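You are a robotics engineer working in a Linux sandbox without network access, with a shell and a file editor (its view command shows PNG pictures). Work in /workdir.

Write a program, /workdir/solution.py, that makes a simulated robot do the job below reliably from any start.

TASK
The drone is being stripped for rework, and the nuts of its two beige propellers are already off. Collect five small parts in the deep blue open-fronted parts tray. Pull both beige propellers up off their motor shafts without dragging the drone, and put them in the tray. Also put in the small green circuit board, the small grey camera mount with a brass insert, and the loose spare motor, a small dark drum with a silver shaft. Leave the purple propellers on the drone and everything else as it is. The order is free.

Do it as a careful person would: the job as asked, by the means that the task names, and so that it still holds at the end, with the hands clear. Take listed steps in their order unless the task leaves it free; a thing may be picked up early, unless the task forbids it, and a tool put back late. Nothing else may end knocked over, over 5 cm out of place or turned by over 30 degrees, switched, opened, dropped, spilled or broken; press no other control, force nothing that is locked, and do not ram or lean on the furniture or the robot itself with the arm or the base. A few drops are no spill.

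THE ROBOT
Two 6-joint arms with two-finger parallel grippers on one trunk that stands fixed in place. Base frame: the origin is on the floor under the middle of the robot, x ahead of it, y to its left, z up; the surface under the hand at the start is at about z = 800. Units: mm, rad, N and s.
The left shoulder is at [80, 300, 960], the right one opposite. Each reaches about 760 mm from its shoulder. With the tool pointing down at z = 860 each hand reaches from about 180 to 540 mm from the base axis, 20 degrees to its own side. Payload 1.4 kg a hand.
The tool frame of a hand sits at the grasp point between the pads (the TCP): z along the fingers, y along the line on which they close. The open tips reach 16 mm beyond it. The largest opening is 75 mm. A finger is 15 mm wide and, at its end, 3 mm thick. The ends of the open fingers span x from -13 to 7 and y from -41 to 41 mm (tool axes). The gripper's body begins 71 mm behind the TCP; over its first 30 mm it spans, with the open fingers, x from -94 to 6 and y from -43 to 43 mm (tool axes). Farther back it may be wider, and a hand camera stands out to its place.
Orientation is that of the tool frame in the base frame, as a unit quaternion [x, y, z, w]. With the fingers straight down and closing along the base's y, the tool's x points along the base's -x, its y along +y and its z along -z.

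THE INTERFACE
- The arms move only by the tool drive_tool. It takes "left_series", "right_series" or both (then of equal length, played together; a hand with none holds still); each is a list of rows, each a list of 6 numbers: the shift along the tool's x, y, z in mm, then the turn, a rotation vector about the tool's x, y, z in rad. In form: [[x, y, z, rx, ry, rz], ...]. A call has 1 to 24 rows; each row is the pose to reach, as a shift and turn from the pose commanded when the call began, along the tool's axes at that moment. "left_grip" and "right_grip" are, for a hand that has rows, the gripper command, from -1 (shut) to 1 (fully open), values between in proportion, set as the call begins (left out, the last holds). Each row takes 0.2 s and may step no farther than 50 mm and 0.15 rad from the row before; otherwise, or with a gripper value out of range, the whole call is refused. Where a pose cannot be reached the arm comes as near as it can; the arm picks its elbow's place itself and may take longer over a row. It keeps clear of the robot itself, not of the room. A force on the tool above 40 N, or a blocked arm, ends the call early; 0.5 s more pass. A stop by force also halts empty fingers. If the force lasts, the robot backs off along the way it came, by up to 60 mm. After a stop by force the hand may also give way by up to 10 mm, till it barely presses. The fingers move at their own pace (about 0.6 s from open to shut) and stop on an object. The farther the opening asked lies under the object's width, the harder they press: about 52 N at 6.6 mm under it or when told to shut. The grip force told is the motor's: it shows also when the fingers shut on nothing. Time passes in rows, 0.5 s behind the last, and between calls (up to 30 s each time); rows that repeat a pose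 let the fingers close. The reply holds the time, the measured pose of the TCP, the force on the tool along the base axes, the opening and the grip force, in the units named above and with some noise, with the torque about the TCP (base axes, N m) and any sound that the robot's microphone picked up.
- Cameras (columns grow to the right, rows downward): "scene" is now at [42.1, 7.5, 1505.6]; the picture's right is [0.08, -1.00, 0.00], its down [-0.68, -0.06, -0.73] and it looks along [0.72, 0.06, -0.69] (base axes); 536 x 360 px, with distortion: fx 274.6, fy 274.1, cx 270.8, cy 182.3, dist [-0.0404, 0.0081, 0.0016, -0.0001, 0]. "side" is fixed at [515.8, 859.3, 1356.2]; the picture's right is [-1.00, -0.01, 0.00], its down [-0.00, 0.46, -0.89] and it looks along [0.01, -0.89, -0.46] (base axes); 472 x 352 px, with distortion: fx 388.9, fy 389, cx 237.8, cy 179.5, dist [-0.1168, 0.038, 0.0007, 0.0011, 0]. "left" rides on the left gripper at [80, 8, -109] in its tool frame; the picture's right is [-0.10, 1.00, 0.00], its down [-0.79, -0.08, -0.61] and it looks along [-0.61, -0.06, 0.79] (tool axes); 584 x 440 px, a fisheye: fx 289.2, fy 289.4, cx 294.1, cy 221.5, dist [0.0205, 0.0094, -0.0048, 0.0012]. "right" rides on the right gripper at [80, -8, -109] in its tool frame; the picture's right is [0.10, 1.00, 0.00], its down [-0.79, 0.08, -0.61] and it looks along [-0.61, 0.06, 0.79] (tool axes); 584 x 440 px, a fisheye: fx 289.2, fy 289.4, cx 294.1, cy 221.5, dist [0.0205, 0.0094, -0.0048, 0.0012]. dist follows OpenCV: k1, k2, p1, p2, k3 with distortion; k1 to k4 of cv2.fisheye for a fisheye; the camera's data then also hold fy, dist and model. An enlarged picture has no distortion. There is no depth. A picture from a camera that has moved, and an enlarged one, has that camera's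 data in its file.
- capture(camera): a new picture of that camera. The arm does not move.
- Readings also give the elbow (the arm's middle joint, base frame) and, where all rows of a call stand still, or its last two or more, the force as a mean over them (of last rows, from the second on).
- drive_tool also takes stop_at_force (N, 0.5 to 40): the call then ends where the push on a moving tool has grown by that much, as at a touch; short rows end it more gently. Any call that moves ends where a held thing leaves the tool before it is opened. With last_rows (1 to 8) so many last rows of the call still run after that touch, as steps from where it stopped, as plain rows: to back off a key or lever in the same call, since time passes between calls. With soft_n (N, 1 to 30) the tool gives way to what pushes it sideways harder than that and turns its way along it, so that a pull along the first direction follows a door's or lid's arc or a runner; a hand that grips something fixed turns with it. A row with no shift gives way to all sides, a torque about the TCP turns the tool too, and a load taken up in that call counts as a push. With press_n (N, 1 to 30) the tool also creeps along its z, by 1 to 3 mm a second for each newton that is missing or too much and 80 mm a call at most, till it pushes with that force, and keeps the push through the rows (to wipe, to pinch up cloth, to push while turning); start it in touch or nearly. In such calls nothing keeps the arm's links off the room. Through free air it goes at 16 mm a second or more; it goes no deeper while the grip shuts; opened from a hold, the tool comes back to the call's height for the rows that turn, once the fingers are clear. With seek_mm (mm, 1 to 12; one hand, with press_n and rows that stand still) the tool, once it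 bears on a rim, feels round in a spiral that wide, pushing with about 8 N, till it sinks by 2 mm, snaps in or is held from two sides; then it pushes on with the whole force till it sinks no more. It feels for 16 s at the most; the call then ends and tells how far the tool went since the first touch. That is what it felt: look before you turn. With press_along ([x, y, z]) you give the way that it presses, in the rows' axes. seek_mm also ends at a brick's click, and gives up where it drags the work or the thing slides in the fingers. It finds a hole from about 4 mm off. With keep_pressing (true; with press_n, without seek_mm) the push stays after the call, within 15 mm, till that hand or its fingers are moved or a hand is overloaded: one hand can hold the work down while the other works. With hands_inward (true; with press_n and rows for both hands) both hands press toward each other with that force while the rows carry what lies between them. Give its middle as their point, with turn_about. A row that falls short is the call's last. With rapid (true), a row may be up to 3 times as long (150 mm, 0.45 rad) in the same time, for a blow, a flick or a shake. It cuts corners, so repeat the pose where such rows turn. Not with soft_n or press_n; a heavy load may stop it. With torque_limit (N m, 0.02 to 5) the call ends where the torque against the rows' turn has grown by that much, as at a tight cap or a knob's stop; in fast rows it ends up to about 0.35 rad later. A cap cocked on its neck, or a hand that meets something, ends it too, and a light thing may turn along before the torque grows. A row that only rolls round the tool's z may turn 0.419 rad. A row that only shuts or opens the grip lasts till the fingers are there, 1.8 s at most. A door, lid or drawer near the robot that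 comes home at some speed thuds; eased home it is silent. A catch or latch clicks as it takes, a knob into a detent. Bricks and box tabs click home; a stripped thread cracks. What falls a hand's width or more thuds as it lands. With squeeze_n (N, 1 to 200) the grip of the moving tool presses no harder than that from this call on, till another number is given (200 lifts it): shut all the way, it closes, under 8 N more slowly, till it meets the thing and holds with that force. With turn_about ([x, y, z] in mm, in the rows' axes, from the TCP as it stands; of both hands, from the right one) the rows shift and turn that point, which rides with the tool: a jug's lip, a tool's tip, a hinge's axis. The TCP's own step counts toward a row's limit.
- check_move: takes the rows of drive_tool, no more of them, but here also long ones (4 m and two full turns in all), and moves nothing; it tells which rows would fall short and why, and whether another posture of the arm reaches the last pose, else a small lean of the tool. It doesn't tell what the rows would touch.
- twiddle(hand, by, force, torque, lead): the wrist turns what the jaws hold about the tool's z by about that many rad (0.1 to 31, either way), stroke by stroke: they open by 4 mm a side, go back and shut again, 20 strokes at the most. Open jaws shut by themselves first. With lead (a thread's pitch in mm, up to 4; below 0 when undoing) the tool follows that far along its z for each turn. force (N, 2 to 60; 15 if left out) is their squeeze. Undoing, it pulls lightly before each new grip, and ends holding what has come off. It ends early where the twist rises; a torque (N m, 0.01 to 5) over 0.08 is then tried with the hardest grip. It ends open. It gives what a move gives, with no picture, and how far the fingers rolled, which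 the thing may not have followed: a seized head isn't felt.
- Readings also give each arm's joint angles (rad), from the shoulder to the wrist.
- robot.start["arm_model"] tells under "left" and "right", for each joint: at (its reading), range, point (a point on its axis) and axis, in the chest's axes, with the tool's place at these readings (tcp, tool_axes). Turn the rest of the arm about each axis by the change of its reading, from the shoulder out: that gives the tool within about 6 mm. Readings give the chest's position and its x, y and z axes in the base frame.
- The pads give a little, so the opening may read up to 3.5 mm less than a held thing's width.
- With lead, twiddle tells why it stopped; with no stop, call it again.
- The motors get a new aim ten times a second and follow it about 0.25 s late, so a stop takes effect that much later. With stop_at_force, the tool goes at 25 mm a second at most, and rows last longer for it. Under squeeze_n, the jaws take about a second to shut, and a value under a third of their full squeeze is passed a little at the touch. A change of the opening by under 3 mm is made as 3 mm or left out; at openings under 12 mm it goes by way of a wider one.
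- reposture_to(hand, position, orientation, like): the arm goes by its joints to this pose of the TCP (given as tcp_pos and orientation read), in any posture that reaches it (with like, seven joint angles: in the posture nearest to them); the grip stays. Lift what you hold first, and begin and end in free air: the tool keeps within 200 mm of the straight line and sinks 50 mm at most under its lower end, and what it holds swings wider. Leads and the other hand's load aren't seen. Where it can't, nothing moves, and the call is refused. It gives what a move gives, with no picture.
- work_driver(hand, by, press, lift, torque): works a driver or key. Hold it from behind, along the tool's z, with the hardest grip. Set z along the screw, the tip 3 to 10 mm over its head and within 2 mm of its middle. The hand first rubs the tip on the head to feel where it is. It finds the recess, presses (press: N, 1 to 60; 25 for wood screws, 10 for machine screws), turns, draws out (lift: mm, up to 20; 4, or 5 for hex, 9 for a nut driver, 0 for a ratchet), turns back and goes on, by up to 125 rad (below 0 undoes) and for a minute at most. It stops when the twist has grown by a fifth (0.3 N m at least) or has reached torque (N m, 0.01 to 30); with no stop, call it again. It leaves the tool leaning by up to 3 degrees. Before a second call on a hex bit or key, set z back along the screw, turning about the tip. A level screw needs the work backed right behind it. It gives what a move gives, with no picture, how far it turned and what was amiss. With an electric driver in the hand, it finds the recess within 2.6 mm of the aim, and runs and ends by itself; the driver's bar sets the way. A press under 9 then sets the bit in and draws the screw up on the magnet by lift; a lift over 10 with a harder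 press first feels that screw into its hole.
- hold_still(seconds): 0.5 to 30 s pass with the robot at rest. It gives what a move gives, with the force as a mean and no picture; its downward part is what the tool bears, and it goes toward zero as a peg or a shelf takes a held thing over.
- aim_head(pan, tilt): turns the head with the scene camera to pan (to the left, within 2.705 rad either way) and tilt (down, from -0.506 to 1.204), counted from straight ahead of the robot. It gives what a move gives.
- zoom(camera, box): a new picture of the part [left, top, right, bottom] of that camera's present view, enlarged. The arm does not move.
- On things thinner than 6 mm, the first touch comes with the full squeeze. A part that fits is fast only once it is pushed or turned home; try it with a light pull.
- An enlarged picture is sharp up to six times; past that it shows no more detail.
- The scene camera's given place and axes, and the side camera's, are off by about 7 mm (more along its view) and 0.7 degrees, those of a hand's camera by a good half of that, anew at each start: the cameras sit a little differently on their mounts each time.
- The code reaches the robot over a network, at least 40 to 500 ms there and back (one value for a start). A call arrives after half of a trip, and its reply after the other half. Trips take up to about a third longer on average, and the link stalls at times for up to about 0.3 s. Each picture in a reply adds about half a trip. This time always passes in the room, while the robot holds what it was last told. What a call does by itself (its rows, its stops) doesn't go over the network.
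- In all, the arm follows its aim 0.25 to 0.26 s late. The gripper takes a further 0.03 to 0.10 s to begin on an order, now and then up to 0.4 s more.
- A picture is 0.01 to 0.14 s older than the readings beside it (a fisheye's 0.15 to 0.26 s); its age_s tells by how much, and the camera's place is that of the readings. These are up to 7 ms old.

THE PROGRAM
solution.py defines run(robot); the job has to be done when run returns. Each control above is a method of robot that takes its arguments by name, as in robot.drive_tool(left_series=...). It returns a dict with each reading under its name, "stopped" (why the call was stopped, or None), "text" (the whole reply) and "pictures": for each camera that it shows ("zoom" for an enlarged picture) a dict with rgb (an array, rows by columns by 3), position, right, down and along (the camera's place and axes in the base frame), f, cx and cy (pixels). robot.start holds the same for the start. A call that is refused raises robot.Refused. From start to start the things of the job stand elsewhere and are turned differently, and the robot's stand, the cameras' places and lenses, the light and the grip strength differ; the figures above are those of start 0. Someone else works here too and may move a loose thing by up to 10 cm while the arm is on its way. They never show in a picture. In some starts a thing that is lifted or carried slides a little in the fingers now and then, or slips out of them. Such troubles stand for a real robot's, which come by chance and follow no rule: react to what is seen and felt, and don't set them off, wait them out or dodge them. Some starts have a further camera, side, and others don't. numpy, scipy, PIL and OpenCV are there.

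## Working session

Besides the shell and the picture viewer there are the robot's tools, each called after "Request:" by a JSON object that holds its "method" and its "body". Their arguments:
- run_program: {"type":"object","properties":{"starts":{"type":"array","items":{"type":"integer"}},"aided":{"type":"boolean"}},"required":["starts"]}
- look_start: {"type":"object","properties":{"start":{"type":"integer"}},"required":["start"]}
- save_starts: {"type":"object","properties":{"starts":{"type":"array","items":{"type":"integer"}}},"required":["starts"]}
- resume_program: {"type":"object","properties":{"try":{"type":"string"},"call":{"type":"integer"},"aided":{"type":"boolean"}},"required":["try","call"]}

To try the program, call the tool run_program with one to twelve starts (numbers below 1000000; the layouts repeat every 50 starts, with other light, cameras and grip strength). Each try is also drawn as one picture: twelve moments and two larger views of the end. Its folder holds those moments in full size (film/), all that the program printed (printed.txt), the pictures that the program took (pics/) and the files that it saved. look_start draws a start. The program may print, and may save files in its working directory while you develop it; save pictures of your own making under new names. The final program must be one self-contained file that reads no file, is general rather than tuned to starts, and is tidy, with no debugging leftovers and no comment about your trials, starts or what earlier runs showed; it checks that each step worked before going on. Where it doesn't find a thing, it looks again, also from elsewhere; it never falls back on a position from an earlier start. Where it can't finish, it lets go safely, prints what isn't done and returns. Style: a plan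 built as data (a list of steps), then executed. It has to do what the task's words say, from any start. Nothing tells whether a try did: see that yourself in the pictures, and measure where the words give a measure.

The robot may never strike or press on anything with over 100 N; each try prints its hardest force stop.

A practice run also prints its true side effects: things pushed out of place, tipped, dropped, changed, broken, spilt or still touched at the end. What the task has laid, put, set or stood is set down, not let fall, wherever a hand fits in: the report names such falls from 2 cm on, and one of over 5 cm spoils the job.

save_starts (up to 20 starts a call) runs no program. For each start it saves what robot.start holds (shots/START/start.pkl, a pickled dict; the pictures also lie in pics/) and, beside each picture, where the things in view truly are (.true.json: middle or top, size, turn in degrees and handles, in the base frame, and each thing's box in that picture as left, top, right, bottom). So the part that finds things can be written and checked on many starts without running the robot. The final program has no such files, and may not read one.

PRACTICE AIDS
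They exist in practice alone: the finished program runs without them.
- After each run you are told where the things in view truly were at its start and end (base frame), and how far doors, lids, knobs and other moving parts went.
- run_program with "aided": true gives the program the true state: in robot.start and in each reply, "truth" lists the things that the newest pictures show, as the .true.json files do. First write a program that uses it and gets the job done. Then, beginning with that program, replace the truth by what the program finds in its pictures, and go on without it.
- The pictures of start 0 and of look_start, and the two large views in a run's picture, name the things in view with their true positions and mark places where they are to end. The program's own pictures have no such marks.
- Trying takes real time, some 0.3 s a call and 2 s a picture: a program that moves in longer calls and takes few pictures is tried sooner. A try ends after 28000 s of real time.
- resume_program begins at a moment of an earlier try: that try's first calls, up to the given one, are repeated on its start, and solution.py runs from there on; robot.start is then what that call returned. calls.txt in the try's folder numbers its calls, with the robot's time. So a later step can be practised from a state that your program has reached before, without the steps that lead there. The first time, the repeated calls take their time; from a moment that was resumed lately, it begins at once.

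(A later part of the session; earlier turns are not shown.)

```bash
cd /workdir; cat src/20_arm.py
```

```text
# ---------------------------------------------------------------- the arms

UPPER_ARM, FOREARM, WRIST_LINK, ELBOW_BEND = 264.0, 252.24, 74.0, 0.2402
WRIST_TO_TCP = np.array([44.0, 0.0, 166.3])
JOINT_LOW = np.array([-2.4, -1.45, 0.62, -1.49, -1.45, -2.0])
JOINT_HIGH = np.array([2.4, 2.0, 2.95, 1.49, 1.45, 2.0])
FINGER_CORNER = np.array([6.5, 0.0, 15.5])
FINGER_BASE = 32.0


class Arm:
    """One arm. Poses are true ones, in the map's frame, unless their name says 'read'."""

    def __init__(self, robot, side):
        self.robot, self.side = robot, side
        self.sign = 1.0 if side == "left" else -1.0
        self.root = np.array(robot.start["chest position"]) + [60.0, 300.0 * self.sign, 0.0]
        self.reply = robot.start
        self.commanded = self.read_pose()
        self.camera = self.commanded.inverse() @ View(robot.start["pictures"][side]).pose
        # Joint offsets (6) and the map's shift and turn (6), tracked by a Kalman filter.
        self.errors = np.zeros(12)
        self.covariance = np.diag(np.r_[rad([1.0, 1.0, 1.5, 3.0, 3.0, 3.0]), [10.0] * 3, [0.01] * 3] ** 2)
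        self.squeeze = None

    # -- kinematics

    def links(self, q):
        """The tool's pose, and a point and the direction of each joint's axis."""
        R, p = np.eye(3), self.root.copy()
        points, axes = [], []
        offsets = ([0, 0, 0], [20, 0, 0], [0, 0, UPPER_ARM], [-60, 0, 245], [0, 0, WRIST_LINK], [0, 0, 0])
        for angle, offset, axis in zip(q, offsets, np.eye(3)[[2, 1, 1, 1, 0, 2]]):
            p = p + R @ offset
            points.append(p)
            axes.append(R @ axis)
            R = R @ turn(axis * angle)
        return Pose(p + R @ WRIST_TO_TCP, R), np.array(points), np.array(axes)

    def joints(self, read):
        """Joint angles for a read pose; the elbow's goes below its limit where the pose is too far."""
        wrist = read.p - read.R @ WRIST_TO_TCP - self.root
        yaw = np.arctan2(wrist[1], wrist[0])
        m = turn(-yaw * UP) @ read.R
        pitch = wrap(np.arctan2(m[0, 2], m[2, 2]) - np.pi * 0.75) + np.pi * 0.75
        r = np.hypot(wrist[0], wrist[1]) - 20 - WRIST_LINK * np.sin(pitch)
        z = wrist[2] - WRIST_LINK * np.cos(pitch)
        bend = np.arccos(np.clip((r * r + z * z - UPPER_ARM ** 2 - FOREARM ** 2) / (2 * UPPER_ARM * FOREARM), -1, 1))
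        shoulder = np.arctan2(r, z) - np.arctan2(FOREARM * np.sin(bend), UPPER_ARM + FOREARM * np.cos(bend))
        elbow = bend + ELBOW_BEND
        return np.array([yaw, shoulder, elbow, pitch - shoulder - elbow,
                         -np.arcsin(np.clip(m[1, 2], -1, 1)), np.arctan2(m[1, 0], m[1, 1])])

    def _error_matrix(self, read):
        _, points, axes = self.links(self.joints(read))
        return np.hstack([np.vstack([np.cross(axes, read.p - points).T, axes.T]), np.eye(6)])

    def as_true(self, read):
        return read.nudged(self._error_matrix(read) @ self.errors)

    def as_read(self, pose):
        read = pose
        for _ in range(3):
            read = pose.nudged(-self._error_matrix(read) @ self.errors)
        return read

    def slack(self, read):
        """How far the nearest joint is from its limit; below zero the pose is out of reach."""
        q = self.joints(read)
        return min((q - JOINT_LOW).min(), (JOINT_HIGH - q).min())

    # -- readings

    def read_pose(self):
        return Pose(np.array(self.reply[self.side + "_tcp_pos"]),
                    Rotation.from_quat(self.reply[self.side + "_orientation"]).as_matrix())

    def pose(self):
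        return self.as_true(self.read_pose())

    def opening(self):
        return self.reply[self.side + "_gripper_width"]

    def force(self):
        return np.array(self.reply[self.side + "_force"])

    # -- moving

    def drive(self, reads, opening=None, **options):
        """Run through read poses; tells whether the robot stopped early."""
        for first in range(0, len(reads), 24):
            part = reads[first:first + 24]
            steps = [self.commanded.inverse() @ read for read in part]
            options[self.side + "_series"] = [np.r_[s.p, turn_of(s.R)].tolist() for s in steps]
            if opening is not None:
                options[self.side + "_grip"] = float(np.clip(2 * opening / FULL_OPENING - 1, -1, 1))
            self.reply = self.robot.drive_tool(**options)
            self.commanded = part[-1]
            if self.reply["stopped"] or any("out of reach" in key for key in self.reply):
                self.commanded = self.read_pose()
                return True
        return False

    def move(self, pose, step=40.0, opening=None, **options):
        """In a straight line to the pose."""
        return self.drive(self.commanded.line_to(self.as_read(pose), step), opening, **options)

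    def push_by(self, shift, step=3.0, **options):
        """Shift the aim, keeping whatever lead it has over the soft joints."""
        return self.drive(self.commanded.line_to(self.commanded.shifted(shift), step), **options)

    def settle(self, pose, within=0.8, tries=8):
        """Lead the soft joints on till the hand rests at the pose; gives the distance left."""
        target = self.as_read(pose)
        for _ in range(tries):
            miss = self.read_pose().twist_to(target)
            if np.linalg.norm(miss[:3]) < within and np.linalg.norm(miss[3:]) < 0.012 * max(within, 1):
                break
            aim = self.commanded.nudged(miss)
            if np.linalg.norm(aim.p - target.p) > 25 or self.drive(self.commanded.line_to(aim, 4.0)):
                break
        return np.linalg.norm(self.read_pose().p - target.p)

    def grip(self, opening, squeeze=None, rows=4):
        options = {} if squeeze is None else {"squeeze_n": float(squeeze)}
        self.drive([self.commanded] * rows, opening, **options)
        return self.opening()

    # -- the hand camera

    def look(self):
        view = View(self.robot.capture(camera=self.side)["pictures"][self.side])
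        self._hide_own_hand(view)
        return view.placed(self.pose() @ self.camera)

    def _hide_own_hand(self, view):
        own, half = view.placed(self.camera), self.opening() / 2
        finger = [(x, y, z) for x, z, thick in ((8, 17, 3), (-6, 17, 3), (8, -12, 9), (8, -58, 34), (8, -73, 34), (-97, -58, 34))
                  for y in (half - 1, half + thick)]
        body = [(x, y, z) for x, z in ((9, -62), (9, -95), (-15, -150), (-97, -62)) for y in (-46, 0, 46)]
        mask = np.zeros(view.usable.shape, np.uint8)
        for points in (np.array(finger), np.array(finger) * [1, -1, 1], body):
            cv2.fillConvexPoly(mask, cv2.convexHull(own.pixels(points).astype(np.int32)), 1)
        view.usable = view.usable & (cv2.dilate(mask, np.ones((7, 7))) == 0)

    def calibrate_camera(self, view):
        """Find the camera's true seat on the hand from the open fingertips, dark before a light wall."""
        own, rays = view.placed(self.camera), []
        half = self.opening() / 2 + 0.8
        for side in (-1, 1):
            u, v = own.pixels(FINGER_CORNER + [0, side * half, 0]).astype(int)
            patch = cv2.resize(view.rgb[v - 30:v + 40, u - 35:u + 35].max(-1), None, fx=4, fy=4,
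                               interpolation=cv2.INTER_CUBIC)
            light, dark = np.percentile(patch, [70, 2])
            _, labels, stats, _ = cv2.connectedComponentsWithStats((patch < 0.55 * light + 0.45 * dark).astype(np.uint8))
            finger = np.bincount(labels[-1], minlength=2)[1:].argmax() + 1
            if light < 1.8 * dark or len(stats) < 2 or not 8 < stats[finger, cv2.CC_STAT_TOP] < 230:
                return False
            rows, columns = np.nonzero(labels == finger)
            tip = np.array([columns[rows <= rows.min() + 3].mean(), rows.min()])
            rays.append(self.camera.R @ own.local_rays((tip + 0.5) / 4 - 0.5 + [u - 35, v - 30]))
        ranges = np.linalg.lstsq(np.array([-rays[0], rays[1]]).T, [0, 2 * half, 0], rcond=None)[0]
        left, right = rays[0] * ranges[0], rays[1] * ranges[1]
        seat = FINGER_CORNER - (left + right) / 2
        if np.linalg.norm(right - left - [0, 2 * half, 0]) > 3.5 or np.linalg.norm(seat - self.camera.p) > 14:
            return False
        self.camera = Pose(seat, self.camera.R)
        return True

    def correct(self, camera_pose, information):
        """Take in a measured pose of the hand camera."""
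        read, seen = self.read_pose(), camera_pose @ self.camera.inverse()
        lever = np.eye(6)
        lever[:3, 3:] = np.cross(np.eye(3), seen.p - camera_pose.p).T
        noise = lever @ np.linalg.inv(information) @ lever.T
        self.covariance += np.diag(np.r_[[0.002] * 3, [0.006] * 3, [1.0] * 3, [0.002] * 3] ** 2)
        H = self._error_matrix(read)
        gain = self.covariance @ H.T @ np.linalg.inv(H @ self.covariance @ H.T + noise)
        self.errors += gain @ (read.twist_to(seen) - H @ self.errors)
        self.covariance -= gain @ H @ self.covariance
```

```bash
cd /workdir; cat src/30_see.py src/40_room.py
```

```text
# ---------------------------------------------------------------- finding things

BLADE_LENGTH = 65.0
MOUNTED_LEVEL = BENCH + 42.0
THIRDS = np.arange(3) * 2 * np.pi / 3


@dataclass
class Thing:
    kind: str
    p: np.ndarray
    yaw: float = 0.0
    score: float = 0.0

    @property
    def pose(self):
        return Pose(self.p, turn(self.yaw * UP))


def peaks(score, least, apart):
    """Local maxima of a score picture, the best first."""
    tops = np.argwhere((score >= cv2.dilate(score, np.ones((apart, apart)))) & (score > least))
    return sorted(map(tuple, tops), key=lambda at: -score[at])


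def paleness(view):
    return np.log(view.rgb[..., :2].min(-1) + 25.0)


def fit_propeller(view, centre, yaw):
    """Refine a propeller's hub and heading from the middle lines of its blades."""
    pale, across, radii = paleness(view), np.arange(-13, 13.1, 0.5), np.arange(24.0, 57, 2)
    for _ in range(3):
        rows, misses = [], []
        for angle in yaw + THIRDS:
            along, side = heading(angle), heading(angle + np.pi / 2)
            strip, seen = view.sample(pale, centre + radii[:, None, None] * along + across[None, :, None] * side)
            for radius, line, whole in zip(radii, strip, seen.all(1)):
                top = 18 + line[18:-18].argmax()
                floors = np.percentile(line[:top], 15), np.percentile(line[top:], 15)
                low, high = (np.flatnonzero(line < (line[top] + floor) / 2) for floor in floors)
                if whole and line[top] - max(floors) > 0.12 and (low < top).any() and (high > top).any():
                    rows.append([side[0], side[1], radius])
                    misses.append((across[low[low < top].max()] + across[high[high > top].min()]) / 2)
        if len(rows) < 20:
            return None
        rows, misses = np.array(rows), np.array(misses)
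        step = least_squares(lambda s: np.r_[rows @ s - misses, 0.2 * s[:2]], np.zeros(3), loss="soft_l1", f_scale=0.5).x
        centre, yaw = centre + [step[0], step[1], 0], yaw + step[2]
    return centre, yaw


def find_propellers(view, level, x_range, y_range):
    """Beige three-bladed propellers lying flat at that level."""
    cell = 1.5
    grid = level_grid(x_range, y_range, level, cell)
    pale, seen = view.sample(paleness(view), grid)
    pale[~seen] = np.median(pale[seen]) if seen.any() else 0
    offsets = level_grid((-60, 61), (-60, 61), 0, cell)
    angles = rad(np.arange(0, 360, 5))
    blades = []
    for angle in angles:
        along, across = offsets @ heading(angle), offsets @ heading(angle + np.pi / 2)
        strips = [((along > 22) & (along < 58) & (abs(across - at) < 2.2)).astype(np.float32) for at in (0, -13, 13)]
        middle, left, right = (cv2.filter2D(pale, -1, strip / strip.sum()) for strip in strips)
        blades.append(middle - np.maximum(left, right))
    scores = np.reshape(blades, (3, -1) + pale.shape).min(0)
    found = []
    for at in peaks(scores.max(0), 0.12, 21)[:8]:
        fit = fit_propeller(view, grid[at], angles[scores[:, at[0], at[1]].argmax()])
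        if fit is None:
            continue
        roots = fit[0] + np.arange(12.0, 30, 2)[:, None, None] * np.array([heading(fit[1] + a) for a in THIRDS])
        r, g, b = np.median(view.sample(view.rgb, roots)[0].reshape(-1, 3), 0)
        if 0.82 * r < g < 1.25 * r and b < 1.15 * g and all(np.linalg.norm(fit[0] - f.p) > 25 for f in found):
            found.append(Thing("propeller", fit[0], fit[1], scores.max(0)[at]))
    return found


# ---------------------------------------------------------------- keeping clear of things

def hand_shape(opening, sign):
    """Balls (x, y, z, radius) in the tool's frame: the fingers' ends, and the rest of the hand."""
    sections = ((16, -5, 2), (8, -13, 3.5), (0, -20, 5), (-12, -31, 7.5),
                (-28, -45, 14), (-42, -62, 20), (-55, -97, 28), (-71, -97, 32))
    fingers = np.array([(x, side * (opening / 2 + out), z, 0.0) for z, back, thick in sections for side in (-1, 1)
                        for x in np.linspace(back, 7, 3 if z > -20 else 6) for out in (0, thick)])
    body = [(x, y, z, 0) for z in (-75, -95) for x in np.linspace(-97, 7, 5) for y in (-45, -15, 15, 45)]
    body += [(-85, y, -102, 12) for y in (-10, 10)] + [(-44, 0, z, 30) for z in (-115, -145)]
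    body += [(x, 0.1 * sign * x, -122, 9) for x in range(-6, 80, 12)] + [(85, 8 * sign, -117, 19)]
    ends = fingers[:, 2] > -20
    return fingers[ends], np.vstack([fingers[~ends], body])


def carried(pose, balls):
    return np.c_[pose.carry(balls[:, :3]), balls[:, 3]]


def arm_shape(arm, read):
    """Balls round the wrist and the forearm, in the base frame."""
    _, points, axes = arm.links(arm.joints(read))
    forearm = [np.r_[points[2] + (points[3] - points[2]) * t, 42] for t in np.linspace(0.2, 1, 5)]
    return np.array(forearm + [np.r_[points[4] - axes[4] * out, 45] for out in (0, 65)])


class Room:
    """Upright boxes that the arms keep clear of."""

    def __init__(self, boxes):
        self.boxes = np.array(boxes, float)

    @staticmethod
    def box(frame, x_range, y_range, top):
        middle = frame.pose.carry([np.mean(x_range), np.mean(y_range), 0])
        return [middle[0], middle[1], frame.yaw, np.ptp(x_range) / 2, np.ptp(y_range) / 2, top]

    def clearance(self, balls):
        x, y, yaw, half_x, half_y, top = self.boxes.T[:, :, None]
        dx, dy = balls[:, 0] - x, balls[:, 1] - y
        out = np.array([abs(dx * np.cos(yaw) + dy * np.sin(yaw)) - half_x,
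                        abs(dy * np.cos(yaw) - dx * np.sin(yaw)) - half_y, balls[:, 2] - top])
        return (np.linalg.norm(np.maximum(out, 0), axis=0) + np.minimum(out.max(0), 0) - balls[:, 3]).min()


def arm_clearance(arm, read, room, opening, load=None, touching=False):
    """Room round the whole arm. When touching, the fingers' ends and the load may be on the bench."""
    pose = arm.as_true(read)
    ends, rest = hand_shape(opening, arm.sign)
    low = carried(pose, ends if load is None else np.vstack([ends, load]))
    high = np.vstack([carried(pose, rest), arm_shape(arm, read)])
    above = high if touching else np.vstack([low, high])
    return min(room.clearance(np.vstack([low, high])), (above[:, 2] - above[:, 3]).min() - BENCH)


def reachable(arm, pose, most=rad(30)):
    """The read pose for this pose, leaned outward as little as brings it within reach; or None."""
    axis = np.cross(unit((pose.p - arm.root) * [1, 1, 0]), UP)
    read = arm.as_read(pose)
    for lean in np.arange(0, most + 1e-6, rad(1.5)):
        leaned = read.nudged(np.r_[0, 0, 0, axis * lean])
        if arm.slack(leaned) > 0:
            return leaned
    return None


def free_way(arm, goal, room, opening, load=None):
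    """Read poses from here to the goal, arched over whatever is in the way; or None."""
    start, end = np.clip(arm.joints(arm.commanded), JOINT_LOW, JOINT_HIGH), arm.joints(goal)
    at_ends = [arm_clearance(arm, read, room, opening, load) for read in (arm.commanded, goal)]
    t = np.linspace(0, 1, 41)
    wanted = np.minimum(25, np.minimum(at_ends[0] - 4 + 80 * t, at_ends[1] - 4 + 80 * (1 - t)))
    for arch, wait in itertools.product((0, 0.1, 0.2, 0.32, 0.45, 0.6), (0, 0.2)):
        progress = np.clip((t - wait) / (1 - 2 * wait), 0, 1)
        path = start + (end - start) * progress[:, None]
        path[:, 1] -= arch * np.minimum(1, 5 * np.minimum(t, 1 - t))
        reads = [arm.links(q)[0] for q in path]
        if all(arm_clearance(arm, read, room, opening, load) >= least for read, least in zip(reads[1:], wanted[1:])):
            return thinned(arm.commanded, reads)
    return None


def thinned(start, reads, step=36.0, angle=0.12):
    """Rows that follow a finely sampled path, each as long as a row may well be."""
    fine = [pose for a, b in zip([start] + reads, reads) for pose in a.line_to(b, step / 5, angle / 5)]
    rows = [start]
    for pose, following in zip(fine, fine[1:]):
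        twist = rows[-1].twist_to(following)
        if np.linalg.norm(twist[:3]) > step or np.linalg.norm(twist[3:]) > angle:
            rows.append(pose)
    return rows[1:] + [fine[-1]]
```

```bash
cd /workdir; cat dev/ex5.py dev/g_face.py dev/g_hub.py dev/log.py dev/build.sh dev/show.sh dev/grid.py
```

```text
MODE='%MODE%'
def zoom_at(robot,cam,view,P,size):
    u=view.pixels(np.array(P,float));hw=size/2*view.focal[0]/np.linalg.norm(P-view.pose.p);hh=hw*view.height/view.width
    return View(robot.zoom(camera=cam,box=[float(u[0]-hw),float(u[1]-hh),float(u[0]+hw),float(u[1]+hh)])['pictures']['zoom'])
def park(arm):
    az=0.7 if arm.side=='left' else 0.0
    return arm.links([az,-0.4,1.55,0.5,-0.5*(arm.side=='left')*-1+0.25*(arm.side!='left')*-1,0])[0]
def run(robot):
    A={h:Arm(robot,h) for h in('left','right')};far=Room([[0,0,0,1,1,0]])
    for a in A.values():
        a.move(a.pose().shifted([0,0,60]))
        a.drive(thinned(a.commanded,[a.links(a.joints(a.commanded)+np.array([0,-.15,0,-.15,0,0])*t)[0] for t in np.linspace(0,1,5)]))
        a.drive(free_way(a,park(a),far,75));a.grip(75,rows=2)
        dbg(a.side,a.pose().p,a.calibrate_camera(a.look()),a.camera.p)
    robot.aim_head(pan=0.1,tilt=0.95);sc=View(robot.capture(camera='scene')['pictures']['scene']);M=BenchMap()
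    for P in ([450,-200,800],[450,400,800],[450,100,800]): M.add(zoom_at(robot,'scene',sc,np.array(P),500))
    z=zoom_at(robot,'scene',sc,np.array([700,-80,842]),520)
    props=find_propellers(z,MOUNTED_LEVEL,(520,850),(-350,250))[:2];props.sort(key=lambda t:t.p[1])
    def fix(a):
        f=M.locate(a.look(),reach=40)
        if f: p0=a.pose();a.correct(*f);dbg('fix',p0.twist_to(a.pose())*[1,1,1,57,57,57])
        else: dbg('nofix')
    def truth(a):
        return [(*t['centre'],t['yaw'],t['tilt']) for t in a.reply.get('truth',[]) if t['name']=='racing drone' or t['name']=='propeller' and np.linalg.norm(np.array(t['centre'])-a.pose().p)<90]
    for a,prop in ((A['right'],props[0]),(A['left'],props[1])):
        z=zoom_at(robot,'scene',sc,prop.p,200);prop.p,prop.yaw=fit_propeller(z,prop.p,prop.yaw)
        d=prop.p-a.root;az=np.arctan2(d[1],d[0])
        bl=az+np.pi+wrap(prop.yaw-az-np.pi,2*np.pi/3);dbg(prop,'az',np.degrees([az,bl]))
        G,w0=grasp(a,prop,az,bl)
        dbg('slack',a.slack(a.as_read(G)),a.joints(a.as_read(G)))
        a.drive(free_way(a,reachable(a,Pose(a.root*[1,1,0]+heading(az)*400+[0,0,1010],tool_axes(az,.3))),far,75));a.grip(w0);fix(a)
        H=G.shifted(-G.R[:,2]*90+UP*30)
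        a.drive(free_way(a,reachable(a,H.shifted(UP*60)),far,w0));a.drive(thinned(a.commanded,[reachable(a,H)]));a.grip(w0,rows=2);fix(a)
        H=G.shifted(BACK(G))
        a.move(H,10);dbg('settle',a.settle(H,1.5));fix(a);dbg('settle',a.settle(H,1.5))
        final(a,G,H);dbg('at',a.pose().p-G.p,a.force(),truth(a))
        def shots():
            hv=View(robot.capture(camera=a.side)['pictures'][a.side])
            zoom_at(robot,a.side,hv,hv.pose.carry((a.camera.inverse()).carry([0,0,10])),110)
            sv=View(robot.start['pictures']['side']);zoom_at(robot,'side',sv,prop.p,220)
        shots()
        a.grip(0,squeeze=SQ,rows=8);dbg('closed',a.opening(),a.reply[a.side+'_grasp_force'],a.pose().p-G.p,a.force(),truth(a))
        shots()
        P0=a.pose()
        for k in range(1,9):
            a.push_by(4*UP,2);dbg('lift',k,a.pose().p-P0.p,a.force(),a.opening(),truth(a))
        shots()
        a.drive(thinned(a.commanded,[reachable(a,G.shifted(UP*70-heading(az)*60))]));dbg('up',a.opening(),truth(a))
SQ=20
def BACK(G): return -G.R[:,2]*35
def final(a,G,H):
    a.push_by(G.p-H.p,4);dbg('settle',a.settle(G,2))
def grasp(a,prop,az,bl):
    h=1 if a.side=='left' else -1;al=rad(24);best=None
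    for b in prop.yaw+THIRDS:
        cd=-heading(b+h*np.pi/2)*np.cos(al)-UP*np.sin(al);n=np.cross(cd,heading(b))
        for psi in rad(np.arange(-30,61,10)):
            for s in(1,-1):
                z=np.cos(psi)*cd-np.sin(psi)*heading(b);y=s*n;R=np.array([np.cross(y,z),y,z]).T
                G=Pose(prop.p+heading(b)*30+UP*1.5-R@[-1,0,4],R);r=a.as_read(G)
                c=arm_clearance(a,r,Room([[0,0,0,1,1,0]]),24)
                if a.slack(r)>.1 and c>20:
                    sc=min(c,30)-abs(psi)*10+20*min(a.slack(r),.4)
                    if best is None or sc>best[0]: best=(sc,G,np.degrees([b,psi]),s,c)
    dbg(best[2:])
    return best[1],24
SQ=20
def BACK(G): return UP*18
def final(a,G,H):
    for k in range(14):
        z=a.pose().p[2];m=a.read_pose().twist_to(a.as_read(G));m[2]=-2.5
        a.drive([a.commanded.nudged(m*[.6,.6,1,.6,.6,.6])]);dbg('  down',a.pose().p-G.p,a.force(),a.commanded.p[2]-a.read_pose().p[2])
        if a.pose().p[2]<G.p[2]+.5: break
def grasp(a,prop,az,bl):
    for lean in rad(np.arange(20,80,2)):
        R=tool_axes(bl-np.pi,lean)
        G=Pose(prop.p+heading(bl)*1-UP*3-R@[7,0,16],R)
        if a.slack(a.as_read(G))>.1: break
    dbg('lean',np.degrees(lean))
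    return G,22


# ---- development only
import pickle,time,traceback
np.set_printoptions(precision=1,suppress=True,linewidth=190)
_f=open("out.txt","w")
def dbg(*a): print('[%d]'%len(_LOG),*a,file=_f,flush=True)
_LOG=[]
class Logged:
    def __init__(s,r): s._r=r;s.start=r.start;s.Refused=r.Refused
    def __getattr__(s,name):
        def f(**kw):
            o=getattr(s._r,name)(**kw);_LOG.append((name,kw,o))
            if o.get('stopped'): dbg('STOPPED',o['stopped'])
            for l in o.get('text','').split('\n'):
                if not any(l.startswith(x) for x in('clock','left_','right_','chest','head pan','taken','left joints allow','right joints allow')) and 'times; it has' not in l: dbg('TEXT',l)
            return o
        return f
_run=run
def run(robot):
    try: _run(Logged(robot))
    except Exception: dbg(traceback.format_exc());raise
    finally: pickle.dump((robot.start,_LOG),open('log.pkl','wb'))
#!/bin/bash
cd /workdir; cat src/[1-4]*.py "$@" dev/log.py > solution.py; python3 -c "import ast;ast.parse(open('solution.py').read())"
#!/bin/bash
cd /workdir; R=${1:-$(ls -d runs/* | tail -1)}; sed 's/\.0\b//g;s/np.float[0-9]*//g;s/array//g;s/  */ /g;s/\[ /[/g;s/\. / /g;s/\.\]/]/g' $R/out.txt | cut -c1-${W:-190}
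import sys,cv2,numpy as np
# grid.py out cols scale files...
out,cols,sc=sys.argv[1],int(sys.argv[2]),float(sys.argv[3])
ims=[cv2.imread(f) for f in sys.argv[4:]]
names=[f.split('/')[-1][:-4] for f in sys.argv[4:]]
H=max(i.shape[0] for i in ims);W=max(i.shape[1] for i in ims)
t=[]
for i,n in zip(ims,names):
    c=np.zeros((H,W,3),np.uint8);c[:i.shape[0],:i.shape[1]]=i
    c=cv2.resize(c,None,fx=sc,fy=sc,interpolation=cv2.INTER_AREA if sc<1 else cv2.INTER_CUBIC)
    cv2.putText(c,n,(3,14),0,0.5,(0,255,255),1);t.append(c)
while len(t)%cols:t.append(np.zeros_like(t[0]))
cv2.imwrite(out,np.vstack([np.hstack(t[r:r+cols]) for r in range(0,len(t),cols)]))
```

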